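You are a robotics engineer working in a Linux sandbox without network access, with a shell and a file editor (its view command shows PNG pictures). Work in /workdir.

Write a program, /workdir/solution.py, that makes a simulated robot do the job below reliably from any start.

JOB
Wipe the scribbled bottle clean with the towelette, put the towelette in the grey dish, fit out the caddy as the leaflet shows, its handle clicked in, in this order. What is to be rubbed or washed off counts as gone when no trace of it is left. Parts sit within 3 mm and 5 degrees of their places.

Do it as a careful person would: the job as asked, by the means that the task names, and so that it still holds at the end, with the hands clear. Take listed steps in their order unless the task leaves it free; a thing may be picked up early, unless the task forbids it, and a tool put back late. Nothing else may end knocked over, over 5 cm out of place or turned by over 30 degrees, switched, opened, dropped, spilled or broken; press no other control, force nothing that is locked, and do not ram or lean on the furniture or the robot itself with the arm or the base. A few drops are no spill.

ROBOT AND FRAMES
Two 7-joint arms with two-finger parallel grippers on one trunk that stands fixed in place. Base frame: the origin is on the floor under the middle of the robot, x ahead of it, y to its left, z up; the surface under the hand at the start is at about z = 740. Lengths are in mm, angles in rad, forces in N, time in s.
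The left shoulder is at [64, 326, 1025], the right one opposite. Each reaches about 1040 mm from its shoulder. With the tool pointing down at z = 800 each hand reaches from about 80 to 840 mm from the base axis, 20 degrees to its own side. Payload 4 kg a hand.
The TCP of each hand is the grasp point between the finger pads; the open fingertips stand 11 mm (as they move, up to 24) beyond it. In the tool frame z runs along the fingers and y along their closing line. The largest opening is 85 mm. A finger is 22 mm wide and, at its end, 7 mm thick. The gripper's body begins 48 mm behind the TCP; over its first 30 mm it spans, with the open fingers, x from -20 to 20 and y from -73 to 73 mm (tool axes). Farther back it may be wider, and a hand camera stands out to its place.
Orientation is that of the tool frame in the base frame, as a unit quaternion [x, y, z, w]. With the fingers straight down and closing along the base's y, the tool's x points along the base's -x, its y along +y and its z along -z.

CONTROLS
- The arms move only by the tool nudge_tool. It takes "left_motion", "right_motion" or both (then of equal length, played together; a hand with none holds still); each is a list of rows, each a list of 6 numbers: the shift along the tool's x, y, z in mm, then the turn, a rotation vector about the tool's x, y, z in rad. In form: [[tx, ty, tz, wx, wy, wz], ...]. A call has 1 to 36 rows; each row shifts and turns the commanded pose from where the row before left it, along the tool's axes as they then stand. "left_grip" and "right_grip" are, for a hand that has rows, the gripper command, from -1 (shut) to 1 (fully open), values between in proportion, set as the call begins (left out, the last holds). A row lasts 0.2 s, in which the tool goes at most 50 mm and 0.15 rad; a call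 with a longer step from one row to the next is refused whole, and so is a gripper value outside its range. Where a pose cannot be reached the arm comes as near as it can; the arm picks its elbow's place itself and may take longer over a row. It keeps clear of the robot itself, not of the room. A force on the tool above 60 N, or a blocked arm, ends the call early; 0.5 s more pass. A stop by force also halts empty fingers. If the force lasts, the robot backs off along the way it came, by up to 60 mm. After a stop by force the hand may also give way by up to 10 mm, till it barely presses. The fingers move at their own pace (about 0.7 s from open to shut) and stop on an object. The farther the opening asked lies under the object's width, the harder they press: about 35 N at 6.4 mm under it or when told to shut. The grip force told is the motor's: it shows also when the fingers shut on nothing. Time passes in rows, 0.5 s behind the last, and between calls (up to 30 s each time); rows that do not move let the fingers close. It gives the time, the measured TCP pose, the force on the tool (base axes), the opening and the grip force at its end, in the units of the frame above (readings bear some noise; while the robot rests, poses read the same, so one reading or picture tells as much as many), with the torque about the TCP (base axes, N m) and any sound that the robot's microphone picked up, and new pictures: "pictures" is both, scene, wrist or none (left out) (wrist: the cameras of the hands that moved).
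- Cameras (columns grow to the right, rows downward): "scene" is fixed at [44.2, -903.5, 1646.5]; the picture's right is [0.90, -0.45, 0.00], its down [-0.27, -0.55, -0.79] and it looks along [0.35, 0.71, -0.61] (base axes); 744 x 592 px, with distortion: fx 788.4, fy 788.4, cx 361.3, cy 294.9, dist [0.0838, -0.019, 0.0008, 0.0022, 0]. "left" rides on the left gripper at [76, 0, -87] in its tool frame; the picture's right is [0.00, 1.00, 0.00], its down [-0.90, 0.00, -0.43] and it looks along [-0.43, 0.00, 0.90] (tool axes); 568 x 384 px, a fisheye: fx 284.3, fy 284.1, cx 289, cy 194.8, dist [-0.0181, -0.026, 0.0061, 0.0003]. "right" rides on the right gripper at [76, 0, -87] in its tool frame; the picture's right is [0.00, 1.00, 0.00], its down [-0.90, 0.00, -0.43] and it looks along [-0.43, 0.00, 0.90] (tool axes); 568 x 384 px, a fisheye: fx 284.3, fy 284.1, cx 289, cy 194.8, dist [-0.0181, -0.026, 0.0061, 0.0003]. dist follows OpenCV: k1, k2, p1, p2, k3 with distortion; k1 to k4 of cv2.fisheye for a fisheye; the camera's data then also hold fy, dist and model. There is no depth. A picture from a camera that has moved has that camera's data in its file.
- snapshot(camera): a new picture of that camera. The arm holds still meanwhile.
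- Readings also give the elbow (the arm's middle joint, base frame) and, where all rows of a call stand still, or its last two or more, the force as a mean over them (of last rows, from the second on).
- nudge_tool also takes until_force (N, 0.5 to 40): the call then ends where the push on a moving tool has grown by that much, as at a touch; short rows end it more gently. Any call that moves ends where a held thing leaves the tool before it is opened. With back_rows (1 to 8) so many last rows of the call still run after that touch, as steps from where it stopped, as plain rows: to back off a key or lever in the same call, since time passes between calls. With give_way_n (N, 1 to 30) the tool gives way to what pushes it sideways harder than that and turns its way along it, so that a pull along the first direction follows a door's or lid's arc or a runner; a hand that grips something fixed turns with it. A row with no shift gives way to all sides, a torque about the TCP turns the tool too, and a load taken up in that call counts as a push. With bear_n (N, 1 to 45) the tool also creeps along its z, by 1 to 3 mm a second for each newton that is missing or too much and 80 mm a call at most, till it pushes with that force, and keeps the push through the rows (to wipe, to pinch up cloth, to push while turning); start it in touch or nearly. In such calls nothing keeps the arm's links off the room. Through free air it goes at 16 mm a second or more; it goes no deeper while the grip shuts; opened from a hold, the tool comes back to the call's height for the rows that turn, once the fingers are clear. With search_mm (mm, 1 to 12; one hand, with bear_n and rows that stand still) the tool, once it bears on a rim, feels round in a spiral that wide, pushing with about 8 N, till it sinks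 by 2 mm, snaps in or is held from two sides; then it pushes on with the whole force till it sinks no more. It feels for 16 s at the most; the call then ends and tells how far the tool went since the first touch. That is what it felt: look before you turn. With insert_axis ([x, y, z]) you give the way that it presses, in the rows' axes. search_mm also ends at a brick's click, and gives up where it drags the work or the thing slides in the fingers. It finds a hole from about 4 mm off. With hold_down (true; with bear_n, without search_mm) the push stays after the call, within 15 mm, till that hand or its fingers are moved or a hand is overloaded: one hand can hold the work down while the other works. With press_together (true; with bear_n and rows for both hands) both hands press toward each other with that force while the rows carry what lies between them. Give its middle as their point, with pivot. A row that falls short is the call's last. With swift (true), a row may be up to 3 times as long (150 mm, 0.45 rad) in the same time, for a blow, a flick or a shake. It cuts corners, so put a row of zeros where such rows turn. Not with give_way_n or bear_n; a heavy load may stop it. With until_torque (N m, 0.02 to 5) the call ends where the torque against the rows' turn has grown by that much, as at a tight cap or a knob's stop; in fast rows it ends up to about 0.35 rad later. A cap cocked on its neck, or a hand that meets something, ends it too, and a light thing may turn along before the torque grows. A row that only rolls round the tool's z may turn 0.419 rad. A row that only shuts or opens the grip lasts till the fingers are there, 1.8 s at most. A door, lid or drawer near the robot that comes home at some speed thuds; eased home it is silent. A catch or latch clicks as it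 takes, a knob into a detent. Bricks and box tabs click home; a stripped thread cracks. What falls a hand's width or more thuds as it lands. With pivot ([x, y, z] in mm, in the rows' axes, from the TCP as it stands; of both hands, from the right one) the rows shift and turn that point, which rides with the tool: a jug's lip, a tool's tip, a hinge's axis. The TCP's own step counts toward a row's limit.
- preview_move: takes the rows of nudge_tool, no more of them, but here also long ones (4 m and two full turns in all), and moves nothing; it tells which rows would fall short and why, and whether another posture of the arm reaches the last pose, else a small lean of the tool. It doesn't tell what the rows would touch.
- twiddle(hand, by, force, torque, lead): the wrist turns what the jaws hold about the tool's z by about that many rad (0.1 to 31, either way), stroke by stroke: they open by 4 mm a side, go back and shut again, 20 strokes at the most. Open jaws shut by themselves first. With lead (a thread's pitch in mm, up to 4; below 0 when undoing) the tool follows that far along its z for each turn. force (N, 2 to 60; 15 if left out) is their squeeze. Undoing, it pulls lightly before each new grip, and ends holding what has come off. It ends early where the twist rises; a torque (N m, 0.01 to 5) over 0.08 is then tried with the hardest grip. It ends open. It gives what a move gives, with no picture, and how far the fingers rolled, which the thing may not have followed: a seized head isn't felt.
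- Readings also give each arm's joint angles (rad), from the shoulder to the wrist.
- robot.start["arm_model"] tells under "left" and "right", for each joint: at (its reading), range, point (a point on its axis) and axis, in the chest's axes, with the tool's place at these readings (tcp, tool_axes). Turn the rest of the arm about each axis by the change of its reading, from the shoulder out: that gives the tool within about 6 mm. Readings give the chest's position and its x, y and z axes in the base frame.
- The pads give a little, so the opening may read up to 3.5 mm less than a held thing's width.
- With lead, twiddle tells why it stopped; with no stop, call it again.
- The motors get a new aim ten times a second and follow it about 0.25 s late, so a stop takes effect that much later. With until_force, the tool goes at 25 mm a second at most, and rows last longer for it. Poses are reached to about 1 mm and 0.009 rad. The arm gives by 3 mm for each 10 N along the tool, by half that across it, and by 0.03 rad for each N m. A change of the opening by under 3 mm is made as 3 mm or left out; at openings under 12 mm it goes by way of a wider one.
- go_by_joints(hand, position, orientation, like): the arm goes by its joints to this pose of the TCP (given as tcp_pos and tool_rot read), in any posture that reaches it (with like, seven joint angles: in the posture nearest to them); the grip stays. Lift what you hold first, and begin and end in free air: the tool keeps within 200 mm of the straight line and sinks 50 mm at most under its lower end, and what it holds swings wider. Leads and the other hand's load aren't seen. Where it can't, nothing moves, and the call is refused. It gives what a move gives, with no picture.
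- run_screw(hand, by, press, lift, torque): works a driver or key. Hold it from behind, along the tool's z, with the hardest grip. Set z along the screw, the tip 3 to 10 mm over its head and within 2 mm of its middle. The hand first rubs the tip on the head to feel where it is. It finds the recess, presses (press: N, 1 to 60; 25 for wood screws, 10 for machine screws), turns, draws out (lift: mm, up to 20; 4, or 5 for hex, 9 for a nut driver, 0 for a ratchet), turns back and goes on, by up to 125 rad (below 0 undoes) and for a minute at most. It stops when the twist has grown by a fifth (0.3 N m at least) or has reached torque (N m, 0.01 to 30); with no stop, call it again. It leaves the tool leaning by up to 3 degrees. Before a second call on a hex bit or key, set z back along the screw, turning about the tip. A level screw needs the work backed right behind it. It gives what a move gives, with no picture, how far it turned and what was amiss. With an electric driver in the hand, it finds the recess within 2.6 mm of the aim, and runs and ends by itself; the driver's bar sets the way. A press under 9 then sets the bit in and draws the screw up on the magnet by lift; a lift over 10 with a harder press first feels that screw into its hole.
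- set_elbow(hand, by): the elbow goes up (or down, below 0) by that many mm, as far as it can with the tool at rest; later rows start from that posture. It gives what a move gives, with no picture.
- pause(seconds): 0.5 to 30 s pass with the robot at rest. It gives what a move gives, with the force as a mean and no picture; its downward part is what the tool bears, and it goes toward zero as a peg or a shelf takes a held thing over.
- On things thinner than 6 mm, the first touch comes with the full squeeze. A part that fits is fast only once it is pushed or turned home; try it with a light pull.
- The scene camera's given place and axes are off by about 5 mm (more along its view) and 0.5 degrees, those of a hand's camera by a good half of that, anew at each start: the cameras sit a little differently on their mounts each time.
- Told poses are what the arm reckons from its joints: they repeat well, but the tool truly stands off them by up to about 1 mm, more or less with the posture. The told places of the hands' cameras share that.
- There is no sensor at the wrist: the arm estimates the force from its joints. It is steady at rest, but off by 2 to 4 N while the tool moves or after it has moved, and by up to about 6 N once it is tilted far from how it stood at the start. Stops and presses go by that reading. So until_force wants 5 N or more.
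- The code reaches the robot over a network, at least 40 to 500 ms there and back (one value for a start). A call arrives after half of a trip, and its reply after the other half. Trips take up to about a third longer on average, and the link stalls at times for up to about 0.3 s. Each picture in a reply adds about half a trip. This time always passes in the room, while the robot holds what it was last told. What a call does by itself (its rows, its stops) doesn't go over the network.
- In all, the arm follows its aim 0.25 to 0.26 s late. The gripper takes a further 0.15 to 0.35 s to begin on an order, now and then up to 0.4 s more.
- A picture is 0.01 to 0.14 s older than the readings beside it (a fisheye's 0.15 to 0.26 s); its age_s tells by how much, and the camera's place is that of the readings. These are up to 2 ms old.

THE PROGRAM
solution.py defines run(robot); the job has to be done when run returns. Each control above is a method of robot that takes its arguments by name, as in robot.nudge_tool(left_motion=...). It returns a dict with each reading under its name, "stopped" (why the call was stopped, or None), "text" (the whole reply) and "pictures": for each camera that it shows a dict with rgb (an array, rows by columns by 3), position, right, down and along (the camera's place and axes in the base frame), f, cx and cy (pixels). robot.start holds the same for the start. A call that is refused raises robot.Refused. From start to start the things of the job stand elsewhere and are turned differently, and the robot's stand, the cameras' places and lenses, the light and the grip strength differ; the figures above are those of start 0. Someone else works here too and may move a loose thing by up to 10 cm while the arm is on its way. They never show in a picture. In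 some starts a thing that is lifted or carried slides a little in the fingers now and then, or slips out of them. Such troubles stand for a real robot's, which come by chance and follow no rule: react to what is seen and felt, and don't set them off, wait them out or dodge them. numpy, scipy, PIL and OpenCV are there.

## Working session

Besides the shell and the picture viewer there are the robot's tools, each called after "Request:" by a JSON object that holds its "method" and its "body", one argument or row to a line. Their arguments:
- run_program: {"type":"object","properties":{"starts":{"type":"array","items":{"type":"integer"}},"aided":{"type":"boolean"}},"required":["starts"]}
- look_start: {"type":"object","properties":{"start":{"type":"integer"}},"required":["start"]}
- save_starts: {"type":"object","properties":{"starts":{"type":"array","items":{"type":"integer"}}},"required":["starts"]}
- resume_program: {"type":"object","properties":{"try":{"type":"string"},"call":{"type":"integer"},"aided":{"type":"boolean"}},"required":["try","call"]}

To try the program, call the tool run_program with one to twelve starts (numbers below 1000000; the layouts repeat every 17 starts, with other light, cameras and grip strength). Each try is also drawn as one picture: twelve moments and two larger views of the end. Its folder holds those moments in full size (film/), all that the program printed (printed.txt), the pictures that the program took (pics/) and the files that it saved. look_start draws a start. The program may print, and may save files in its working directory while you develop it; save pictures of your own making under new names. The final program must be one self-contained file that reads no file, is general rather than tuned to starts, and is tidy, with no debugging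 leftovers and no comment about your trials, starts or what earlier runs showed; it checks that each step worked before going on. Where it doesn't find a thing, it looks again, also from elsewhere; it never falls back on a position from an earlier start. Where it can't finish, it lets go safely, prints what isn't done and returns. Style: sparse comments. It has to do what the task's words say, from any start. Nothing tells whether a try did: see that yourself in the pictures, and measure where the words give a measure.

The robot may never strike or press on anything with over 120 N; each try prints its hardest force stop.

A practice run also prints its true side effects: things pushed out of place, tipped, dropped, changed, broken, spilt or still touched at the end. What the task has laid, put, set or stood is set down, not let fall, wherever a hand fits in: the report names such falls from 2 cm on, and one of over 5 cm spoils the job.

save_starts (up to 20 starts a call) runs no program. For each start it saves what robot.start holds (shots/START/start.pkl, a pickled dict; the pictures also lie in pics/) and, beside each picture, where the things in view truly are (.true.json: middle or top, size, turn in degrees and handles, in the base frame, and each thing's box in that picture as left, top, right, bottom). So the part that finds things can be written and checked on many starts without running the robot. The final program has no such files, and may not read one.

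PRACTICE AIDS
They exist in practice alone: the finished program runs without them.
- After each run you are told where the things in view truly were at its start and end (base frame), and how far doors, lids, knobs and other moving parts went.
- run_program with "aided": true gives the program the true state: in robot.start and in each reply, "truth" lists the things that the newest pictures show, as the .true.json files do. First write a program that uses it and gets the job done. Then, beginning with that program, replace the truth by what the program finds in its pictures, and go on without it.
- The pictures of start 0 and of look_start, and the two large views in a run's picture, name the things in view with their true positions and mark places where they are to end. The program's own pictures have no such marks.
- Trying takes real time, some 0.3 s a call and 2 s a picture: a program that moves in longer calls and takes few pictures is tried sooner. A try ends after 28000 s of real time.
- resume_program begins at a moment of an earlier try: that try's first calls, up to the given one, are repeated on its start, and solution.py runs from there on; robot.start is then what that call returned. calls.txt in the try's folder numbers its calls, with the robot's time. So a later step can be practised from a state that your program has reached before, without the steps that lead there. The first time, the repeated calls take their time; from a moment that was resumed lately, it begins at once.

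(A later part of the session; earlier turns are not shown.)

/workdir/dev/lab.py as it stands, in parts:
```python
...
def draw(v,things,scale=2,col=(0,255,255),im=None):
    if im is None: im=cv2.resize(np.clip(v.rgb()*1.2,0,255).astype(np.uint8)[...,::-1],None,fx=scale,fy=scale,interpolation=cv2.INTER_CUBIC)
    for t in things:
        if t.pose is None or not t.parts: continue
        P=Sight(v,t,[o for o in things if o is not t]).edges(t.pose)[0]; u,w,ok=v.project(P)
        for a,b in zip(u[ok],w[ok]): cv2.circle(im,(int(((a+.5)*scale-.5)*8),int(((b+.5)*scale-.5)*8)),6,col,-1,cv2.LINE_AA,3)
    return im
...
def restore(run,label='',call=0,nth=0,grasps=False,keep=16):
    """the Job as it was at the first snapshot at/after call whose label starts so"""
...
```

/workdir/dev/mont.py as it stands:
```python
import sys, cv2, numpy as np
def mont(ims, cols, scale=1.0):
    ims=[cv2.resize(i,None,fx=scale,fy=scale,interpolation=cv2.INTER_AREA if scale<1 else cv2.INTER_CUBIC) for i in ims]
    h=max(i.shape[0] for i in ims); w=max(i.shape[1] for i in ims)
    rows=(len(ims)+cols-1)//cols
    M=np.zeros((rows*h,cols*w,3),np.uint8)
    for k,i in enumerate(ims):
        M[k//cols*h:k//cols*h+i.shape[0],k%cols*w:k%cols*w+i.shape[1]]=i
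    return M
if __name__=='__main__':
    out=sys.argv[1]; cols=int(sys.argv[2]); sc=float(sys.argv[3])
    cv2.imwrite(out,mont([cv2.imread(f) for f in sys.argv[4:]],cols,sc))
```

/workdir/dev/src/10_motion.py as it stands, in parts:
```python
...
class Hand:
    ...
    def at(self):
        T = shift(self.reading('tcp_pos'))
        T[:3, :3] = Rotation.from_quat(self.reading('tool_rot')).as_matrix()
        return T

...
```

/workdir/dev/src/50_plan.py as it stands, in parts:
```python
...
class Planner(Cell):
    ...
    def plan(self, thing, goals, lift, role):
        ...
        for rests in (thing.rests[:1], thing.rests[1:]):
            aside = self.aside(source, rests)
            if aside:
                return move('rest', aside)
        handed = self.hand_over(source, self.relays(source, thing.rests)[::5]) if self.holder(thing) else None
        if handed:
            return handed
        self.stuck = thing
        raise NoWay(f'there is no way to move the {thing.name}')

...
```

Request:
{"method": "run_program", "body": {
  "starts": [125,126,127,129,130,132,133,107,136,137,138,139],
  "aided": true
}}

```text
start 125: the program ran to its end; ended at 447 s after 183 calls; force stops 0; side effects: none; picture: runs/022_start125/film.png
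truly, at the start (base frame, mm): towelette middle [353.0, 69.0, 745.0], its own corners [[294.0, 142.0, 740.0], [287.0, 13.0, 741.0], [411.0, 1.0, 742.0], [419.0, 137.0, 740.0]], 92% lying open; scribbled bottle middle [388.0, -182.0, 806.0], turned -6.0 degrees; grey dish top [363.0, 340.0, 743.0], turned -90.0 degrees; toiletry caddy middle [575.0, 53.0, 775.0], turned -98.0 degrees; long divider middle [592.0, 359.0, 783.0], turned -82.0 degrees; short divider middle [513.0, 348.0, 783.0], turned -82.0 degrees; short divider middle [552.0, 354.0, 783.0], turned -82.0 degrees; bath foam bottle middle [425.0, -381.0, 803.0], turned -44.0 degrees; hair oil bottle middle [614.0, -195.0, 804.0], turned -40.0 degrees; talc shaker middle [329.0, -74.0, 797.0], turned -144.0 degrees; hand cream tube middle [590.0, -321.0, 800.0], turned 75.0 degrees; deodorant stick middle [466.0, -209.0, 796.0], turned 58.0 degrees; carrying handle middle [631.0, 365.0, 815.0], turned -82.0 degrees; divider stand middle [572.0, 356.0, 752.0], turned -82.0 degrees; grey dish middle [363.0, 340.0, 751.0], turned -90.0 degrees; leaflet middle [821.0, 14.0, 873.0], turned -92.0 degrees
truly, at the end (base frame, mm): towelette middle [353.0, 69.0, 745.0], its own corners [[294.0, 142.0, 740.0], [287.0, 13.0, 741.0], [411.0, 1.0, 742.0], [419.0, 137.0, 740.0]], 92% lying open; scribbled bottle middle [388.0, -182.0, 806.0], turned -6.0 degrees; grey dish top [363.0, 340.0, 743.0], turned -90.0 degrees; toiletry caddy middle [596.0, 54.0, 775.0], turned -95.0 degrees; long divider middle [596.0, 54.0, 782.0], turned -95.0 degrees; short divider middle [513.0, 348.0, 783.0], turned -82.0 degrees; short divider middle [631.0, -5.0, 788.0], turned 111.0 degrees; bath foam bottle middle [425.0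, -381.0, 803.0], turned -44.0 degrees; hair oil bottle middle [614.0, -195.0, 804.0], turned -40.0 degrees; talc shaker middle [329.0, -74.0, 797.0], turned -144.0 degrees; hand cream tube middle [590.0, -321.0, 800.0], turned 75.0 degrees; deodorant stick middle [466.0, -209.0, 796.0], turned 58.0 degrees; carrying handle middle [631.0, 365.0, 815.0], turned -82.0 degrees; grey dish middle [363.0, 340.0, 751.0], turned -90.0 degrees; divider stand middle [572.0, 356.0, 752.0], turned -82.0 degrees; orange miniature middle [537.0, -670.0, 779.0], turned -90.0 degrees
real 713 cpu 35 [182] let_go 
 [182] recover

start 126: the program ran to its end; ended at 496 s after 268 calls; force stops 0; side effects: none; picture: runs/022_start126/film.png
truly, at the start (base frame, mm): towelette middle [353.0, 169.0, 745.0], its own corners [[294.0, 242.0, 740.0], [287.0, 113.0, 741.0], [411.0, 101.0, 742.0], [419.0, 237.0, 740.0]], 92% lying open; scribbled bottle middle [380.0, -57.0, 806.0], turned -171.0 degrees; grey dish top [363.0, 440.0, 743.0], turned -90.0 degrees; toiletry caddy middle [513.0, 102.0, 775.0], turned -96.0 degrees; long divider middle [622.0, 458.0, 783.0], turned -94.0 degrees; short divider middle [542.0, 464.0, 783.0], turned -94.0 degrees; short divider middle [582.0, 461.0, 783.0], turned -94.0 degrees; bath foam bottle middle [343.0, -139.0, 803.0], turned -28.0 degrees; hair oil bottle middle [531.0, -80.0, 804.0], turned -8.0 degrees; talc shaker middle [651.0, -64.0, 797.0], turned 149.0 degrees; hand cream tube middle [462.0, -80.0, 800.0], turned 7.0 degrees; deodorant stick middle [308.0, -227.0, 796.0], turned 91.0 degrees; carrying handle middle [662.0, 455.0, 815.0], turned -94.0 degrees; divider stand middle [602.0, 460.0, 752.0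], turned -94.0 degrees; grey dish middle [363.0, 440.0, 751.0], turned -90.0 degrees; leaflet middle [815.0, 142.0, 873.0], turned -86.0 degrees
truly, at the end (base frame, mm): towelette middle [353.0, 169.0, 745.0], its own corners [[294.0, 242.0, 740.0], [287.0, 113.0, 741.0], [411.0, 101.0, 742.0], [419.0, 237.0, 740.0]], 92% lying open; scribbled bottle middle [380.0, -57.0, 806.0], turned -171.0 degrees; toiletry caddy middle [517.0, 90.0, 775.0], turned -98.0 degrees; long divider middle [517.0, 90.0, 782.0], turned -98.0 degrees; short divider middle [440.0, -261.0, 778.0], turned 172.0 degrees; short divider middle [511.0, 52.0, 782.0], turned -7.0 degrees; bath foam bottle middle [343.0, -139.0, 803.0], turned -28.0 degrees; hair oil bottle middle [531.0, -80.0, 804.0], turned -8.0 degrees; talc shaker middle [651.0, -64.0, 797.0], turned 149.0 degrees; hand cream tube middle [462.0, -80.0, 800.0], turned 7.0 degrees; deodorant stick middle [308.0, -227.0, 796.0], turned 91.0 degrees; carrying handle middle [662.0, 455.0, 815.0], turned -94.0 degrees; orange miniature middle [537.0, -570.0, 779.0], turned -90.0 degrees; grey dish middle [363.0, 440.0, 751.0], turned -90.0 degrees; soap saucer middle [396.0, -580.0, 751.0], turned -86.0 degrees; red miniature middle [603.0, -570.0, 779.0], turned -90.0 degrees
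real 984 cpu 39    NOWAY 264 no free way for the left hand [522. 140. 946.] [ 460. -181.  884.]
  [266] doubt second short divider ->

start 127: the program ran to its end; ended at 421 s after 203 calls; force stops 0; side effects: none; picture: runs/022_start127/film.png
truly, at the start (base frame, mm): towelette middle [503.0, 169.0, 745.0], its own corners [[444.0, 242.0, 740.0], [437.0, 113.0, 741.0], [561.0, 101.0, 742.0], [569.0, 237.0, 740.0]], 92% lying open; scribbled bottle middle [549.0, -171.0, 806.0], turned -163.0 degrees; grey dish top [513.0, 440.0, 743.0], turned -90.0 degrees; toiletry caddy middle [669.0, 156.0, 775.0], turned -84.0 degrees; long divider middle [766.0, 462.0, 783.0], turned -92.0 degrees; short divider middle [686.0, 465.0, 783.0], turned -92.0 degrees; short divider middle [726.0, 463.0, 783.0], turned -92.0 degrees; bath foam bottle middle [579.0, -97.0, 803.0], turned -13.0 degrees; hair oil bottle middle [518.0, -304.0, 804.0], turned 166.0 degrees; talc shaker middle [766.0, -32.0, 797.0], turned -46.0 degrees; hand cream tube middle [678.0, -73.0, 800.0], turned 153.0 degrees; deodorant stick middle [697.0, -253.0, 796.0], turned 71.0 degrees; carrying handle middle [806.0, 460.0, 815.0], turned -92.0 degrees; grey dish middle [513.0, 440.0, 751.0], turned -90.0 degrees
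truly, at the end (base frame, mm): towelette middle [503.0, 169.0, 745.0], its own corners [[444.0, 242.0, 740.0], [437.0, 113.0, 741.0], [561.0, 101.0, 742.0], [569.0, 237.0, 740.0]], 92% lying open; scribbled bottle middle [549.0, -171.0, 806.0], turned -163.0 degrees; grey dish top [513.0, 440.0, 743.0], turned -90.0 degrees; toiletry caddy middle [673.0, 156.0, 775.0], turned -85.0 degrees; long divider middle [673.0, 156.0, 782.0], turned 95.0 degrees; short divider middle [670.0, 193.0, 782.0], turned -175.0 degrees; short divider middle [677.0, 118.0, 782.0], turned 5.0 degrees; bath foam bottle middle [579.0, -97.0, 803.0], turned -13.0 degrees; hair oil bottle middle [518.0, -304.0, 804.0], turned 166.0 degrees; talc shaker middle [766.0, -32.0, 797.0], turned -46.0 degrees; hand cream tube middle [678.0, -73.0, 800.0], turned 153.0 degrees; deodorant stick middle [697.0, -253.0, 796.0], turned 71.0 degrees; carrying handle middle [973.0, 418.0, 748.0], turned -83.0 degrees; grey dish middle [513.0, 440.0, 751.0], turned -90.0 degrees; soap saucer middle [546.0, -580.0, 751.0], turned -86.0 degrees; guest soap middle [478.0, -665.0, 753.0], turned -98.0 degrees
real 768 cpu 36 [200] let_go 
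 [200] recover

start 129: the program ran to its end; ended at 459 s after 213 calls; force stops 0; side effects: none; picture: runs/022_start129/film.png
truly, at the start (base frame, mm): towelette middle [503.0, 19.0, 745.0], its own corners [[444.0, 92.0, 740.0], [437.0, -37.0, 741.0], [561.0, -49.0, 742.0], [569.0, 87.0, 740.0]], 92% lying open; scribbled bottle middle [511.0, -325.0, 806.0], turned -63.0 degrees; grey dish top [513.0, 290.0, 743.0], turned -90.0 degrees; toiletry caddy middle [666.0, -8.0, 775.0], turned -87.0 degrees; long divider middle [724.0, 336.0, 783.0], turned -95.0 degrees; short divider middle [645.0, 343.0, 783.0], turned -95.0 degrees; short divider middle [685.0, 339.0, 783.0], turned -95.0 degrees; bath foam bottle middle [811.0, -458.0, 803.0], turned 61.0 degrees; hair oil bottle middle [450.0, -198.0, 804.0], turned -71.0 degrees; talc shaker middle [817.0, -53.0, 797.0], turned -98.0 degrees; hand cream tube middle [782.0, -350.0, 800.0], turned 73.0 degrees; deodorant stick middle [823.0, -255.0, 796.0], turned -136.0 degrees; carrying handle middle [764.0, 332.0, 815.0], turned -95.0 degrees; grey dish middle [513.0, 290.0, 751.0], turned -90.0 degrees; divider stand middle [704.0, 338.0, 752.0], turned -95.0 degrees
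truly, at the end (base frame, mm): towelette middle [503.0, 19.0, 745.0], its own corners [[444.0, 92.0, 740.0], [437.0, -37.0, 741.0], [561.0, -49.0, 742.0], [569.0, 87.0, 740.0]], 92% lying open; scribbled bottle middle [511.0, -325.0, 806.0], turned -63.0 degrees; grey dish top [497.0, 283.0, 743.0], turned -86.0 degrees; toiletry caddy middle [665.0, -8.0, 775.0], turned -87.0 degrees; long divider middle [665.0, -8.0, 782.0], turned -87.0 degrees; short divider middle [604.0, 348.0, 756.0], turned -76.0 degrees; short divider middle [666.0, -46.0, 782.0], turned -177.0 degrees; bath foam bottle middle [811.0, -458.0, 803.0], turned 61.0 degrees; hair oil bottle middle [450.0, -198.0, 804.0], turned -71.0 degrees; talc shaker middle [817.0, -53.0, 797.0], turned -98.0 degrees; hand cream tube middle [782.0, -350.0, 800.0], turned 73.0 degrees; deodorant stick middle [823.0, -255.0, 796.0], turned -136.0 degrees; carrying handle middle [764.0, 332.0, 815.0], turned -95.0 degrees; grey dish middle [497.0, 283.0, 751.0], turned -86.0 degrees; corner cap middle [560.0, 682.0, 764.0], turned 90.0 degrees; rack post middle [618.0, 682.0, 795.0], turned 90.0 degrees
real 710 cpu 39   [213] dislodge second short divider
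   [213] doubt second short divider ->

start 130: the program ran to its end; ended at 338 s after 124 calls; force stops 0; side effects: none; picture: runs/022_start130/film.png
truly, at the start (base frame, mm): towelette middle [453.0, 19.0, 745.0], its own corners [[394.0, 92.0, 740.0], [387.0, -37.0, 741.0], [511.0, -49.0, 742.0], [519.0, 87.0, 740.0]], 92% lying open; scribbled bottle middle [596.0, -279.0, 806.0], turned -50.0 degrees; grey dish top [463.0, 290.0, 743.0], turned -90.0 degrees; toiletry caddy middle [641.0, -90.0, 775.0], turned -96.0 degrees; long divider middle [675.0, 311.0, 783.0], turned -99.0 degrees; short divider middle [596.0, 324.0, 783.0], turned -99.0 degrees; short divider middle [635.0, 318.0, 783.0], turned -99.0 degrees; bath foam bottle middle [542.0, -381.0, 803.0], turned 122.0 degrees; hair oil bottle middle [776.0, -59.0, 804.0], turned -54.0 degrees; talc shaker middle [797.0, -314.0, 797.0], turned 23.0 degrees; hand cream tube middle [482.0, -235.0, 800.0], turned -21.0 degrees; deodorant stick middle [816.0, -433.0, 796.0], turned 143.0 degrees; carrying handle middle [714.0, 305.0, 815.0], turned -99.0 degrees; grey dish middle [463.0, 290.0, 751.0], turned -90.0 degrees
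truly, at the end (base frame, mm): towelette middle [453.0, 19.0, 745.0], its own corners [[394.0, 92.0, 740.0], [387.0, -37.0, 741.0], [511.0, -49.0, 742.0], [519.0, 87.0, 740.0]], 92% lying open; scribbled bottle middle [596.0, -279.0, 806.0], turned -50.0 degrees; grey dish top [463.0, 290.0, 743.0], turned -90.0 degrees; toiletry caddy middle [641.0, -90.0, 775.0], turned -96.0 degrees; long divider middle [804.0, 284.0, 741.0], turned -104.0 degrees; short divider middle [596.0, 324.0, 783.0], turned -99.0 degrees; short divider middle [635.0, 318.0, 783.0], turned -99.0 degrees; bath foam bottle middle [542.0, -381.0, 803.0], turned 122.0 degrees; hair oil bottle middle [776.0, -59.0, 804.0], turned -54.0 degrees; talc shaker middle [797.0, -314.0, 797.0], turned 23.0 degrees; hand cream tube middle [482.0, -235.0, 800.0], turned -21.0 degrees; deodorant stick middle [816.0, -433.0, 796.0], turned 143.0 degrees; carrying handle middle [714.0, 306.0, 815.0], turned -99.0 degrees; grey dish middle [463.0, 290.0, 751.0], turned -90.0 degrees; divider stand middle [655.0, 315.0, 752.0], turned -99.0 degrees; soap saucer middle [496.0, -730.0, 751.0], turned -86.0 degrees
real 548 cpu 39   [119] dislodge long divider
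   [124] doubt long divider ->

start 132: the program ran to its end; ended at 193 s after 72 calls; force stops 0; side effects: none; picture: runs/022_start132/film.png
truly, at the start (base frame, mm): towelette middle [453.0, 169.0, 745.0], its own corners [[394.0, 242.0, 740.0], [387.0, 113.0, 741.0], [511.0, 101.0, 742.0], [519.0, 237.0, 740.0]], 92% lying open; scribbled bottle middle [658.0, -122.0, 806.0], turned -61.0 degrees; grey dish top [463.0, 440.0, 743.0], turned -90.0 degrees; toiletry caddy middle [625.0, 185.0, 775.0], turned -95.0 degrees; long divider middle [689.0, 496.0, 783.0], turned -78.0 degrees; short divider middle [611.0, 479.0, 783.0], turned -78.0 degrees; short divider middle [650.0, 488.0, 783.0], turned -78.0 degrees; bath foam bottle middle [572.0, -73.0, 803.0], turned -60.0 degrees; hair oil bottle middle [604.0, -251.0, 804.0], turned -140.0 degrees; talc shaker middle [680.0, -20.0, 797.0], turned 158.0 degrees; hand cream tube middle [497.0, -284.0, 800.0], turned -27.0 degrees; deodorant stick middle [459.0, -94.0, 796.0], turned 41.0 degrees; carrying handle middle [728.0, 505.0, 815.0], turned -78.0 degrees; grey dish middle [463.0, 440.0, 751.0], turned -90.0 degrees
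truly, at the end (base frame, mm): towelette middle [453.0, 169.0, 745.0], its own corners [[394.0, 242.0, 740.0], [387.0, 113.0, 741.0], [511.0, 101.0, 742.0], [519.0, 237.0, 740.0]], 92% lying open; scribbled bottle middle [658.0, -122.0, 806.0], turned -61.0 degrees; grey dish top [463.0, 440.0, 743.0], turned -90.0 degrees; toiletry caddy middle [625.0, 185.0, 775.0], turned -95.0 degrees; long divider middle [654.0, 418.0, 794.0], turned -77.0 degrees; short divider middle [611.0, 479.0, 783.0], turned -78.0 degrees; short divider middle [651.0, 488.0, 783.0], turned -78.0 degrees; bath foam bottle middle [572.0, -73.0, 803.0], turned -60.0 degrees; hair oil bottle middle [604.0, -251.0, 804.0], turned -140.0 degrees; talc shaker middle [680.0, -20.0, 797.0], turned 158.0 degrees; hand cream tube middle [497.0, -284.0, 800.0], turned -27.0 degrees; deodorant stick middle [459.0, -94.0, 796.0], turned 41.0 degrees; carrying handle middle [728.0, 505.0, 815.0], turned -78.0 degrees; grey dish middle [463.0, 440.0, 751.0], turned -90.0 degrees; soap saucer middle [496.0, -580.0, 751.0], turned -86.0 degrees; orange miniature middle [637.0, -570.0, 779.0], turned -90.0 degrees
real 307 cpu 35   [72] dislodge long divider
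   [72] doubt long divider ->

start 133: the program ran to its end; ended at 621 s after 237 calls; force stops 0; side effects: none; picture: runs/022_start133/film.png
truly, at the start (base frame, mm): towelette middle [403.0, 19.0, 745.0], its own corners [[344.0, 92.0, 740.0], [337.0, -37.0, 741.0], [461.0, -49.0, 742.0], [469.0, 87.0, 740.0]], 92% lying open; scribbled bottle middle [458.0, -294.0, 806.0], turned -157.0 degrees; grey dish top [413.0, 290.0, 743.0], turned -90.0 degrees; toiletry caddy middle [576.0, -30.0, 775.0], turned -92.0 degrees; long divider middle [677.0, 329.0, 783.0], turned -99.0 degrees; short divider middle [598.0, 342.0, 783.0], turned -99.0 degrees; short divider middle [637.0, 335.0, 783.0], turned -99.0 degrees; bath foam bottle middle [452.0, -122.0, 803.0], turned 114.0 degrees; hair oil bottle middle [721.0, 96.0, 804.0], turned -148.0 degrees; talc shaker middle [473.0, -443.0, 797.0], turned -45.0 degrees; hand cream tube middle [700.0, -321.0, 800.0], turned 176.0 degrees; deodorant stick middle [554.0, -284.0, 796.0], turned -43.0 degrees; carrying handle middle [716.0, 323.0, 815.0], turned -99.0 degrees; grey dish middle [413.0, 290.0, 751.0], turned -90.0 degrees; divider stand middle [657.0, 332.0, 752.0], turned -99.0 degrees; leaflet middle [877.0, -3.0, 873.0], turned -92.0 degrees
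truly, at the end (base frame, mm): towelette middle [403.0, 19.0, 745.0], its own corners [[344.0, 92.0, 740.0], [337.0, -37.0, 741.0], [461.0, -49.0, 742.0], [469.0, 87.0, 740.0]], 92% lying open; scribbled bottle middle [458.0, -294.0, 806.0], turned -157.0 degrees; grey dish top [410.0, 291.0, 743.0], turned -91.0 degrees; toiletry caddy middle [578.0, -30.0, 775.0], turned -93.0 degrees; long divider middle [578.0, -31.0, 782.0], turned 87.0 degrees; short divider middle [580.0, 8.0, 782.0], turned -3.0 degrees; short divider middle [576.0, -68.0, 782.0], turned -3.0 degrees; bath foam bottle middle [452.0, -122.0, 803.0], turned 114.0 degrees; hair oil bottle middle [721.0, 96.0, 804.0], turned -148.0 degrees; talc shaker middle [473.0, -443.0, 797.0], turned -45.0 degrees; hand cream tube middle [700.0, -321.0, 800.0], turned 176.0 degrees; deodorant stick middle [554.0, -284.0, 796.0], turned -43.0 degrees; carrying handle middle [578.0, -30.0, 862.0], turned 87.0 degrees; grey dish middle [410.0, 291.0, 751.0], turned -91.0 degrees; rack post middle [576.0, 682.0, 795.0], turned 90.0 degrees; divider stand middle [657.0, 332.0, 752.0], turned -99.0 degrees
real 1081 cpu 36 [235] let_go 
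 [235] recover

start 107: the program ran to its end; ended at 399 s after 171 calls; force stops 0; side effects: none; picture: runs/022_start107/film.png
truly, at the start (base frame, mm): towelette middle [403.0, 119.0, 745.0], its own corners [[344.0, 192.0, 740.0], [337.0, 63.0, 741.0], [461.0, 51.0, 742.0], [469.0, 187.0, 740.0]], 92% lying open; scribbled bottle middle [391.0, -4.0, 806.0], turned -172.0 degrees; grey dish top [413.0, 390.0, 743.0], turned -90.0 degrees; toiletry caddy middle [553.0, 110.0, 775.0], turned -88.0 degrees; long divider middle [675.0, 417.0, 783.0], turned -106.0 degrees; short divider middle [598.0, 439.0, 783.0], turned -106.0 degrees; short divider middle [636.0, 428.0, 783.0], turned -106.0 degrees; bath foam bottle middle [491.0, -353.0, 803.0], turned -165.0 degrees; hair oil bottle middle [595.0, -88.0, 804.0], turned -102.0 degrees; talc shaker middle [697.0, -87.0, 797.0], turned 7.0 degrees; hand cream tube middle [607.0, -268.0, 800.0], turned -154.0 degrees; deodorant stick middle [418.0, -182.0, 796.0], turned -137.0 degrees; carrying handle middle [713.0, 406.0, 815.0], turned -106.0 degrees; grey dish middle [413.0, 390.0, 751.0], turned -90.0 degrees
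truly, at the end (base frame, mm): towelette middle [403.0, 119.0, 745.0], its own corners [[344.0, 192.0, 740.0], [337.0, 63.0, 741.0], [461.0, 51.0, 742.0], [469.0, 187.0, 740.0]], 92% lying open; scribbled bottle middle [391.0, -4.0, 806.0], turned -172.0 degrees; grey dish top [413.0, 390.0, 743.0], turned -90.0 degrees; toiletry caddy middle [553.0, 109.0, 775.0], turned -88.0 degrees; long divider middle [553.0, 109.0, 782.0], turned -88.0 degrees; short divider middle [551.0, 147.0, 782.0], turned -178.0 degrees; short divider middle [554.0, 71.0, 782.0], turned 2.0 degrees; bath foam bottle middle [491.0, -353.0, 803.0], turned -165.0 degrees; hair oil bottle middle [595.0, -88.0, 804.0], turned -102.0 degrees; talc shaker middle [697.0, -87.0, 797.0], turned 7.0 degrees; hand cream tube middle [607.0, -268.0, 800.0], turned -154.0 degrees; deodorant stick middle [418.0, -182.0, 796.0], turned -137.0 degrees; carrying handle middle [700.0, 287.0, 764.0], turned -89.0 degrees; grey dish middle [413.0, 390.0, 751.0], turned -90.0 degrees; soap saucer middle [446.0, -630.0, 751.0], turned -86.0 degrees; orange miniature middle [587.0, -620.0, 779.0], turned -90.0 degrees
real 664 cpu 35 [171] let_go 
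 [171] recover

start 136: the program ran to its end; ended at 533 s after 230 calls; force stops 0; side effects: none; picture: runs/022_start136/film.png
truly, at the start (base frame, mm): towelette middle [353.0, 119.0, 745.0], its own corners [[294.0, 192.0, 740.0], [287.0, 63.0, 741.0], [411.0, 51.0, 742.0], [419.0, 187.0, 740.0]], 92% lying open; scribbled bottle middle [676.0, 154.0, 806.0], turned -114.0 degrees; grey dish top [363.0, 390.0, 743.0], turned -90.0 degrees; toiletry caddy middle [552.0, 113.0, 775.0], turned -87.0 degrees; long divider middle [600.0, 414.0, 783.0], turned -82.0 degrees; short divider middle [521.0, 402.0, 783.0], turned -82.0 degrees; short divider middle [561.0, 408.0, 783.0], turned -82.0 degrees; bath foam bottle middle [361.0, -162.0, 803.0], turned 156.0 degrees; hair oil bottle middle [583.0, -137.0, 804.0], turned 59.0 degrees; talc shaker middle [360.0, 5.0, 797.0], turned 10.0 degrees; hand cream tube middle [515.0, -319.0, 800.0], turned 124.0 degrees; deodorant stick middle [333.0, -277.0, 796.0], turned 79.0 degrees; carrying handle middle [640.0, 419.0, 815.0], turned -82.0 degrees; grey dish middle [363.0, 390.0, 751.0], turned -90.0 degrees; divider stand middle [580.0, 411.0, 752.0], turned -82.0 degrees
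truly, at the end (base frame, mm): towelette middle [353.0, 119.0, 745.0], its own corners [[294.0, 192.0, 740.0], [287.0, 63.0, 741.0], [411.0, 51.0, 742.0], [419.0, 187.0, 740.0]], 92% lying open; scribbled bottle middle [676.0, 154.0, 806.0], turned -114.0 degrees; grey dish top [363.0, 390.0, 743.0], turned -90.0 degrees; toiletry caddy middle [549.0, 114.0, 775.0], turned -87.0 degrees; long divider middle [549.0, 114.0, 782.0], turned 93.0 degrees; short divider middle [479.0, -163.0, 741.0], turned 2.0 degrees; short divider middle [551.0, 76.0, 782.0], turned -177.0 degrees; bath foam bottle middle [361.0, -162.0, 803.0], turned 156.0 degrees; hair oil bottle middle [583.0, -137.0, 804.0], turned 59.0 degrees; talc shaker middle [360.0, 5.0, 797.0], turned 10.0 degrees; hand cream tube middle [515.0, -319.0, 800.0], turned 124.0 degrees; deodorant stick middle [333.0, -277.0, 796.0], turned 79.0 degrees; carrying handle middle [640.0, 419.0, 815.0], turned -82.0 degrees; grey dish middle [363.0, 390.0, 751.0], turned -90.0 degrees; orange miniature middle [537.0, -620.0, 779.0], turned -90.0 degrees; divider stand middle [580.0, 411.0, 752.0], turned -82.0 degrees
real 894 cpu 34  [225] unload left
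  [227] doubt second short divider ->

start 137: the program ran to its end; ended at 516 s after 246 calls; force stops 0; side effects: none; picture: runs/022_start137/film.png
truly, at the start (base frame, mm): towelette middle [453.0, -31.0, 745.0], its own corners [[394.0, 42.0, 740.0], [387.0, -87.0, 741.0], [511.0, -99.0, 742.0], [519.0, 37.0, 740.0]], 92% lying open; scribbled bottle middle [683.0, -266.0, 806.0], turned -81.0 degrees; grey dish top [463.0, 240.0, 743.0], turned -90.0 degrees; toiletry caddy middle [632.0, -86.0, 775.0], turned 92.0 degrees; long divider middle [729.0, 291.0, 783.0], turned -87.0 degrees; short divider middle [649.0, 288.0, 783.0], turned -87.0 degrees; short divider middle [689.0, 289.0, 783.0], turned -87.0 degrees; bath foam bottle middle [481.0, -308.0, 803.0], turned 176.0 degrees; hair oil bottle middle [529.0, -436.0, 804.0], turned -5.0 degrees; talc shaker middle [568.0, -288.0, 797.0], turned -157.0 degrees; hand cream tube middle [755.0, -272.0, 800.0], turned -102.0 degrees; deodorant stick middle [598.0, -412.0, 796.0], turned -81.0 degrees; carrying handle middle [769.0, 293.0, 815.0], turned -87.0 degrees; grey dish middle [463.0, 240.0, 751.0], turned -90.0 degrees
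truly, at the end (base frame, mm): towelette middle [453.0, -31.0, 745.0], its own corners [[394.0, 42.0, 740.0], [387.0, -87.0, 741.0], [511.0, -99.0, 742.0], [519.0, 37.0, 740.0]], 92% lying open; scribbled bottle middle [683.0, -266.0, 806.0], turned -81.0 degrees; grey dish top [463.0, 240.0, 743.0], turned -90.0 degrees; toiletry caddy middle [630.0, -87.0, 775.0], turned 91.0 degrees; long divider middle [630.0, -87.0, 782.0], turned 91.0 degrees; short divider middle [630.0, -49.0, 782.0], turned 1.0 degrees; short divider middle [630.0, -125.0, 782.0], turned 1.0 degrees; bath foam bottle middle [481.0, -308.0, 803.0], turned 176.0 degrees; hair oil bottle middle [529.0, -436.0, 804.0], turned -5.0 degrees; talc shaker middle [568.0, -288.0, 797.0], turned -157.0 degrees; hand cream tube middle [755.0, -272.0, 800.0], turned -102.0 degrees; deodorant stick middle [598.0, -412.0, 796.0], turned -81.0 degrees; carrying handle middle [630.0, -87.0, 862.0], turned -89.0 degrees; rack post middle [568.0, 632.0, 795.0], turned 90.0 degrees; corner cap middle [510.0, 632.0, 764.0], turned 90.0 degrees; rack post middle [626.0, 632.0, 795.0], turned 90.0 degrees
real 937 cpu 44 [244] let_go 
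 [244] recover

start 138: the program ran to its end; ended at 576 s after 253 calls; force stops 0; side effects: none; picture: runs/022_start138/film.png
truly, at the start (base frame, mm): towelette middle [503.0, 119.0, 745.0], its own corners [[444.0, 192.0, 740.0], [437.0, 63.0, 741.0], [561.0, 51.0, 742.0], [569.0, 187.0, 740.0]], 92% lying open; scribbled bottle middle [451.0, -115.0, 806.0], turned -25.0 degrees; grey dish top [513.0, 390.0, 743.0], turned -90.0 degrees; toiletry caddy middle [661.0, 92.0, 775.0], turned -84.0 degrees; long divider middle [735.0, 440.0, 783.0], turned -81.0 degrees; short divider middle [656.0, 427.0, 783.0], turned -81.0 degrees; short divider middle [695.0, 434.0, 783.0], turned -81.0 degrees; bath foam bottle middle [608.0, -145.0, 803.0], turned -140.0 degrees; hair oil bottle middle [476.0, -14.0, 804.0], turned -84.0 degrees; talc shaker middle [751.0, -164.0, 797.0], turned -62.0 degrees; hand cream tube middle [716.0, -89.0, 800.0], turned 22.0 degrees; deodorant stick middle [605.0, -340.0, 796.0], turned -56.0 degrees; carrying handle middle [774.0, 447.0, 815.0], turned -81.0 degrees; corner cap middle [560.0, 782.0, 764.0], turned 90.0 degrees; rack post middle [618.0, 782.0, 795.0], turned 90.0 degrees; corner cap middle [560.0, 834.0, 764.0], turned 90.0 degrees
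truly, at the end (base frame, mm): towelette middle [503.0, 119.0, 745.0], its own corners [[444.0, 192.0, 740.0], [437.0, 63.0, 741.0], [561.0, 51.0, 742.0], [569.0, 187.0, 740.0]], 92% lying open; scribbled bottle middle [451.0, -115.0, 806.0], turned -25.0 degrees; toiletry caddy middle [703.0, 146.0, 775.0], turned -46.0 degrees; long divider middle [703.0, 146.0, 782.0], turned -46.0 degrees; short divider middle [677.0, 173.0, 782.0], turned 44.0 degrees; short divider middle [729.0, 119.0, 782.0], turned 44.0 degrees; bath foam bottle middle [608.0, -145.0, 803.0], turned -140.0 degrees; hair oil bottle middle [476.0, -14.0, 804.0], turned -84.0 degrees; talc shaker middle [751.0, -164.0, 797.0], turned -62.0 degrees; hand cream tube middle [716.0, -89.0, 800.0], turned 22.0 degrees; deodorant stick middle [605.0, -340.0, 796.0], turned -56.0 degrees; carrying handle middle [703.0, 146.0, 862.0], turned 134.0 degrees; grey dish middle [513.0, 390.0, 751.0], turned -90.0 degrees; soap saucer middle [546.0, -630.0, 751.0], turned -86.0 degrees; guest soap middle [478.0, -715.0, 753.0], turned -98.0 degrees; orange miniature middle [687.0, -620.0, 779.0], turned -90.0 degrees
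real 1020 cpu 42 [251] let_go 
 [251] recover

start 139: the program ran to its end; ended at 636 s after 304 calls; force stops 0; side effects: none; picture: runs/022_start139/film.png
truly, at the start (base frame, mm): towelette middle [403.0, 119.0, 745.0], its own corners [[344.0, 192.0, 740.0], [337.0, 63.0, 741.0], [461.0, 51.0, 742.0], [469.0, 187.0, 740.0]], 92% lying open; scribbled bottle middle [406.0, -214.0, 806.0], turned 111.0 degrees; grey dish top [413.0, 390.0, 743.0], turned -90.0 degrees; toiletry caddy middle [579.0, 87.0, 775.0], turned 91.0 degrees; long divider middle [678.0, 415.0, 783.0], turned -101.0 degrees; short divider middle [599.0, 430.0, 783.0], turned -101.0 degrees; short divider middle [638.0, 422.0, 783.0], turned -101.0 degrees; bath foam bottle middle [714.0, -71.0, 803.0], turned 42.0 degrees; hair oil bottle middle [406.0, -61.0, 804.0], turned -62.0 degrees; talc shaker middle [676.0, -181.0, 797.0], turned 7.0 degrees; hand cream tube middle [592.0, -156.0, 800.0], turned -85.0 degrees; deodorant stick middle [532.0, -89.0, 796.0], turned 13.0 degrees; carrying handle middle [717.0, 407.0, 815.0], turned -101.0 degrees; grey dish middle [413.0, 390.0, 751.0], turned -90.0 degrees; divider stand middle [658.0, 419.0, 752.0], turned -101.0 degrees
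truly, at the end (base frame, mm): towelette middle [403.0, 119.0, 745.0], its own corners [[344.0, 192.0, 740.0], [337.0, 63.0, 741.0], [461.0, 51.0, 742.0], [469.0, 187.0, 740.0]], 92% lying open; scribbled bottle middle [406.0, -214.0, 806.0], turned 111.0 degrees; grey dish top [413.0, 390.0, 743.0], turned -90.0 degrees; toiletry caddy middle [584.0, 75.0, 775.0], turned 88.0 degrees; long divider middle [584.0, 75.0, 782.0], turned 88.0 degrees; short divider middle [585.0, 113.0, 782.0], turned -2.0 degrees; short divider middle [583.0, 37.0, 782.0], turned -2.0 degrees; bath foam bottle middle [714.0, -71.0, 803.0], turned 42.0 degrees; hair oil bottle middle [406.0, -61.0, 804.0], turned -62.0 degrees; talc shaker middle [676.0, -181.0, 797.0], turned 7.0 degrees; hand cream tube middle [592.0, -156.0, 800.0], turned -85.0 degrees; deodorant stick middle [532.0, -89.0, 796.0], turned 13.0 degrees; carrying handle middle [584.0, 75.0, 862.0], turned -92.0 degrees; grey dish middle [413.0, 390.0, 751.0], turned -90.0 degrees; soap saucer middle [446.0, -630.0, 751.0], turned -86.0 degrees; orange miniature middle [587.0, -620.0, 779.0], turned -90.0 degrees
real 1079 cpu 51 [302] let_go 
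 [302] recover
```

```bash
cd /workdir/dev; for s in 125 126 127 129 130 132 107 136; do echo "== $s"; grep -E "^(Trying|Not done|The job|= -> \[|Trace|[A-Za-z]*Error)" ../runs/022_start$s/out.txt | sed -e 's/Trying again: //' -e 's/ERR \[[^]]*\]//' -e 's/there is no way to move the/NOWAY/' -e 's/divider//' | cut -c1-70 | uniq -c | awk '{$1=($1>1?$1"x":""); print}' | tr '\n' '|' | cut -c1-1500; echo; done
```

```text
== 125
 TEST DROP long at [576. 82. 940.]| = -> [603 61 779] y104 t90 18.2 t89 LOOSE| TEST DROP first short at [570. 46. 943.]| = -> [607 -6 787] y-23 t117 51.6 t116 LOOSE| NOWAY first short| = -> [611 -3 786] y155 t116 49.9 t116 LOOSE| NOWAY first short| = -> [614 -2 787] y-25 t116 50.4 t116 LOOSE| the first short was not met as expected| = -> [616 -12 787] y-21 t117 51.2 t117 LOOSE| NOWAY first short| = -> [618 -11 787] y-20 t117 51.6 t117 LOOSE| the first short was not met as expected| = -> [620 -21 788] y-20 t118 51.7 t117 LOOSE| NOWAY first short| = -> [623 -19 787] y-19 t117 51.8 t117 LOOSE| NOWAY first short| = -> [629 -16 787] y-19 t117 51.1 t117 LOOSE| NOWAY first short| = -> [630 2 788] y-18 t117 52.2 t117 LOOSE| the first short was not met as expected| Not done: fitting out the caddy (it did not work after many tries).|

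== 126
 TEST DROP long at [514. 102. 919.]| = -> [487 106 776] y69 t89 -15.6 t90 LOOSE| TEST DROP first short at [514. 96. 943.]| = -> [484 149 813] y-60 t77 20.6 t76 LOOSE| TEST DROP second short at [556. 204. 955.]| = -> [544 161 805] y-6 t89 8.3 t91 LOOSE| the second short was not met as expected| = -> [541 122 805] y176 t91 8.5 t91 LOOSE|10x the second short did not go in| Not done: fitting out the caddy (it did not work after many tries).|

== 127
 TEST DROP long at [749. 462. 946.]| = -> [753 464 780] y-91 t148 1.9 t33 LOOSE| NOWAY long| = -> [739 462 799] y-97 t28 0.4 t28 LOOSE| TEST DROP first short at [721. 454. 947.]| = -> [726 464 784] y-92 t0 -0.1 t0 LOOSE| TEST DROP second short at [609. 284. 937.]| = -> [562 286 741] y9 t90 -0.3 t90| TEST DROP handle at [779. 392. 978.]| Not done: fitting out the caddy (the handle cannot be found).|

== 129
 TEST DROP long at [661. -8. 932.]| = -> [664 -10 826] y-89 t7 0.7 t7 LOOSE| the left hand was stopped: stopped in row 3 (left hand): the held thin| = -> [755 312 888] y-78 t53 16.7 t0 LOOSE| the first short was not met as expected| = -> [684 339 783] y-95 t3 0.1 t0 LOOSE| TEST DROP first short at [658. -19. 932.]| = -> [665 -32 810] y-177 t0 -0.5 t0 LOOSE| TEST DROP second short at [638. 305. 870.]| = -> [602 306 765] y-71 t92 0.5 t92 LOOSE| the second short was not met as expected| = -> [628 325 765] y-81 t68 -5.2 t112 LOOSE| NOWAY second short| = -> [604 348 756] y-65 t110 11.0 t109 LOOSE| NOWAY second short| = -> [604 348 756] y-65 t109 11.3 t109 LOOSE| NOWAY second short| = -> [604 348 756] y-65 t109 10.6 t109 LOOSE| NOWAY second short| = -> [604 348 756] y-65 t109 11.0 t109 LOOSE| NOWAY second short| = -> [604 348 756] y-65 t109 10.8 t109 LOOSE| NOWAY second short| = -> [604 348 756] y-65 t110 11.4 t109 LOOSE| NOWAY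 second short| = -> [604 348 756] y-65 t109 10.5 t109 LOOSE| NOWAY second short| Not done: fitting out the caddy (it did not work after many tries).|

== 130
 TEST DROP long at [651. 302. 957.]| = -> [709 304 766] y-100 t91 -1.1 t90 LOOSE| NOWAY long| = -> [736 301 765] y-100 t93 -0.8 t90 LOOSE| NOWAY long| = -> [767 301 742] y-100 t89 -0.8 t90 LOOSE| NOWAY long| = -> [768 300 741] y-100 t90 -0.7 t90 LOOSE| NOWAY long| = -> [791 269 741] y-100 t90 -0.8 t90 LOOSE| NOWAY long| = -> [801 285 742] y-100 t93 0.0 t90 LOOSE| NOWAY long| = -> [790 269 741] y-101 t91 -0.1 t90 LOOSE| NOWAY long| = -> [800 286 741] y-102 t91 -0.2 t90 LOOSE| NOWAY long| = -> [797 266 741] y-102 t92 0.6 t90 LOOSE| NOWAY long| Not done: fitting out the caddy (it did not work after many tries).|

== 132
 TEST DROP long at [ 643. 358. 1047.]| = -> [654 418 794] y-77 t39 0.1 t40 LOOSE| NOWAY long| = -> [654 418 794] y-77 t39 0.2 t40 LOOSE| NOWAY long| = -> [654 418 794] y-77 t39 0.2 t40 LOOSE| NOWAY long| = -> [654 418 794] y-76 t39 0.5 t40 LOOSE| NOWAY long| = -> [654 418 794] y-77 t39 0.1 t40 LOOSE| NOWAY long| = -> [654 417 794] y-76 t39 0.5 t40 LOOSE| NOWAY long| = -> [655 418 794] y-77 t39 -0.0 t40 LOOSE| NOWAY long| = -> [654 418 794] y-77 t39 0.2 t40 LOOSE| NOWAY long| = -> [654 417 794] y-77 t39 0.1 t40 LOOSE| NOWAY long| Not done: fitting out the caddy (it did not work after many tries).|

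== 107
 TEST DROP long at [ 603. 336. 1049.]| = -> [613 365 802] y-95 t1 -0.3 t0 LOOSE| TEST DROP first short at [553. 73. 919.]| = -> [550 72 781] y2 t0 -0.0 t0| TEST DROP second short at [578. 406. 871.]| = -> [534 425 753] y98 t106 7.9 t105 LOOSE| NOWAY second short| = -> [525 502 741] y-94 t90 -0.4 t90| TEST DROP handle at [697. 294. 970.]| Not done: fitting out the caddy (the handle cannot be found).|

== 136
 TEST DROP long at [ 564. 157. 1025.]| = -> [533 138 782] y84 t91 -18.5 t93 LOOSE| TEST DROP first short at [559. 376. 949.]| = -> [631 436 887] y-2 t138 79.8 t0 LOOSE| the first short is not where it was| = -> [641 417 885] y35 t130 -63.2 t0 LOOSE| the first short was not met as expected| = -> [638 412 890] y-67 t47 15.3 t0 LOOSE| the first short was not met as expected| = -> [560 407 783] y98 t1 0.5 t0 LOOSE| TEST DROP second short at [548. 151. 919.]| = -> [545 158 836] y1 t9 -0.2 t9 LOOSE|9x the second short did not go in| Not done: fitting out the caddy (it did not work after many tries).|
```

```bash
cd /workdir/dev; cat > t/at.py <<'E'
# at.py RUN:LABEL:CALL:NVIEWS ... draws the newest views at that snapshot
import sys; sys.path.insert(0,"/workdir/dev")
from lab import *
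ims=[]
for a in sys.argv[1:]:
    run,label,call,k=a.split(':')
    J=restore(run,label,int(call),keep=int(k))
    for v in J.views: ims.append(draw(v,[*J.dividers,J.handle,J.caddy],1))
cv2.imwrite('/tmp/a.png',mont(ims,3,1))
E
grep -n "second short" ../runs/022_start136/out.txt | sed -n '8,22p' | cut -c1-150; sed -n '/TEST DROP second/,$p' ../runs/022_start136/out.txt | sed -n '1,32p' | cut -c1-150; echo; sed -n '/TEST DROP second/,$p' ../runs/022_start126/out.txt | sed -n '12,36p' | cut -c1-150
```

```text
104: [144] hunt second short divider -> [550 162 798] True
106:[144] plan second short divider -> (goal left <seat c0.0 w39> [548 151 744] None)
107:[144] take left second short divider <seat c0.0 w39>
108: [146] track second short divider -> [545 158 836] y1 t9 ERR [-0.2 -0.2 -0.3] -0.1 t9 misfit 54.7 9.5
116:Trying again: the second short divider did not go in
118:[164] plan second short divider -> (goal left <seat c0.0 w39> [549 147 743] None)
123:Trying again: the second short divider did not go in
125:[171] plan second short divider -> (goal left <seat c0.0 w39> [549 147 743] None)
130:Trying again: the second short divider did not go in
132:[179] plan second short divider -> (goal left <seat c0.0 w39> [549 147 743] None)
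137:Trying again: the second short divider did not go in
139:[188] plan second short divider -> (goal left <seat c0.0 w39> [549 147 743] None)
144:Trying again: the second short divider did not go in
146:[194] plan second short divider -> (goal left <seat c0.0 w39> [548 147 743] None)
151:Trying again: the second short divider did not go in
Trying again: TEST DROP second short divider at [548. 151. 919.]
[138] recover 
 [138] doubt second short divider ->
[139] locate second short divider
 [144] hunt second short divider -> [550 162 798] True
= -> [545 158 836] y1 t9 ERR [0.3 -0.1 -0.1] -0.2 t9 LOOSE
[144] plan second short divider -> (goal left <seat c0.0 w39> [548 151 744] None)
[144] take left second short divider <seat c0.0 w39>
 [146] track second short divider -> [545 158 836] y1 t9 ERR [-0.2 -0.2 -0.3] -0.1 t9 misfit 54.7 9.5
 [150] close_on left <seat c0.0 w39> -> 38.1 35.4 [-2.7 -1.2 1.1]
[152] seat left
 [154] track caddy -> [550 109 775] y-88 t0 ERR [-1 -3.8 -0.2] 0.3 t0
 [154] check_grasp left -> [548 152 873] y2 t0 ERR [-1.1 0.9 -1.3] 0.4 t1 slid [-0.8 -0 1.5] [0 -0.2 0.4]
 [156] track caddy -> [550 109 775] y-88 t0 ERR [-0.8 -4.2 -0.3] 0.2 t0
 [156] check_grasp left -> [549 148 874] y2 t0 ERR [-1 0.7 -1.3] 0.4 t0 slid [-0.9 -0.1 1.7] [-0.1 -0.1 0.3]
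 [161] lower left -> 61.04
Trying again: the second short divider did not go in
[163] recover 
[164] plan second short divider -> (goal left <seat c0.0 w39> [549 147 743] None)
[164] seat left
 [166] track caddy -> [550 109 775] y-88 t0 ERR [-0.8 -3.9 -0.4] 0.2 t0
 [166] check_grasp left -> [548 147 874] y2 t0 ERR [-0.9 0.5 -1.5] 0.4 t1 slid [-0.9 -0.1 1.8] [-0 -0.2 0.4]
 [169] lower left -> 60.95
Trying again: the second short divider did not go in
[171] recover 
[171] plan second short divider -> (goal left <seat c0.0 w39> [549 147 743] None)
[171] seat left
 [173] track caddy -> [550 109 775] y-88 t0 ERR [-0.8 -4.2 -0.5] 0.3 t0
 [173] check_grasp left -> [548 147 873] y2 t0 ERR [-0.7 0.3 -2.1] -0.1 t0 slid [-1.1 -0.1 1.7] [0.1 -0 0.2]
 [177] lower left -> 61.12
Trying again: the second short divider did not go in
[179] recover 

Trying again: the second short divider was not met as expected
[135] recover 
[136] locate second short divider
 [140] hunt second short divider -> [548 159 806] True
= -> [541 122 805] y176 t91 ERR [-0.5 -0.9 0 ] 8.5 t91 LOOSE
[140] plan second short divider -> (pass right <carry c1.4 w56> [476 -168 837] <seat c0.0 w39>)
[140] take right second short divider <carry c1.4 w56>
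 [143] track second short divider -> [541 124 805] y176 t90 ERR [-0 0.6 -0.2] 8.2 t91 misfit 35.9 89.6
 [147] close_on right <carry c1.4 w56> -> 56.1 30.8 [-0.2 1.7 2 ]
[149] pass_on right <seat c0.0 w39>
 [151] check_grasp right -> [483 -143 864] y-17 t45 ERR [1.3 -0.1 0.3] 0.8 t45 slid [0.5 0.1 -0.7] [0.2 0 0.3]
 [151] take left second short divider <seat c0.0 w39>
  [153] check_grasp right -> [483 -143 864] y-17 t45 ERR [1.3 0.1 0.3] 0.8 t45 slid [0.5 0.4 -0.8] [0.6 -0 0.2]
  [155] close_on left <seat c0.0 w39> -> 38.0 31.1 [1.1 0 1.4]
[158] plan second short divider -> (goal left <seat c0.0 w39> [519 141 744] None)
[158] seat left
 [160] track caddy -> [516 103 775] y83 t0 ERR [2 12.6 0.1] 0.1 t0
 [160] check_grasp left -> [519 141 872] y-6 t1 ERR [0.2 0.8 -0.7] 0.1 t1 slid [-0.8 0.2 1.2] [-0.2 0.6 -0.1]
 [165] lower left -> 26.57
Trying again: the second short divider did not go in
[168] recover 
[170] plan second short divider -> (goal left <seat c0.0 w39> [521 140 744] None)
[170] seat left
 [172] track caddy -> [516 103 775] y83 t0 ERR [1.3 12.6 0.1] 0.0 t0
 [172] check_grasp left -> [521 140 873] y-7 t0 ERR [-0.4 0.9 -0.5] 0.2 t1 slid [-0.8 0.1 1.2] [-0.3 0.6 -0.1]
```

```bash
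cd /workdir/dev; python3 t/at.py 022_start126:check_grasp:160:3 022_start136:check_grasp:166:3
```

```text
(no output)
```

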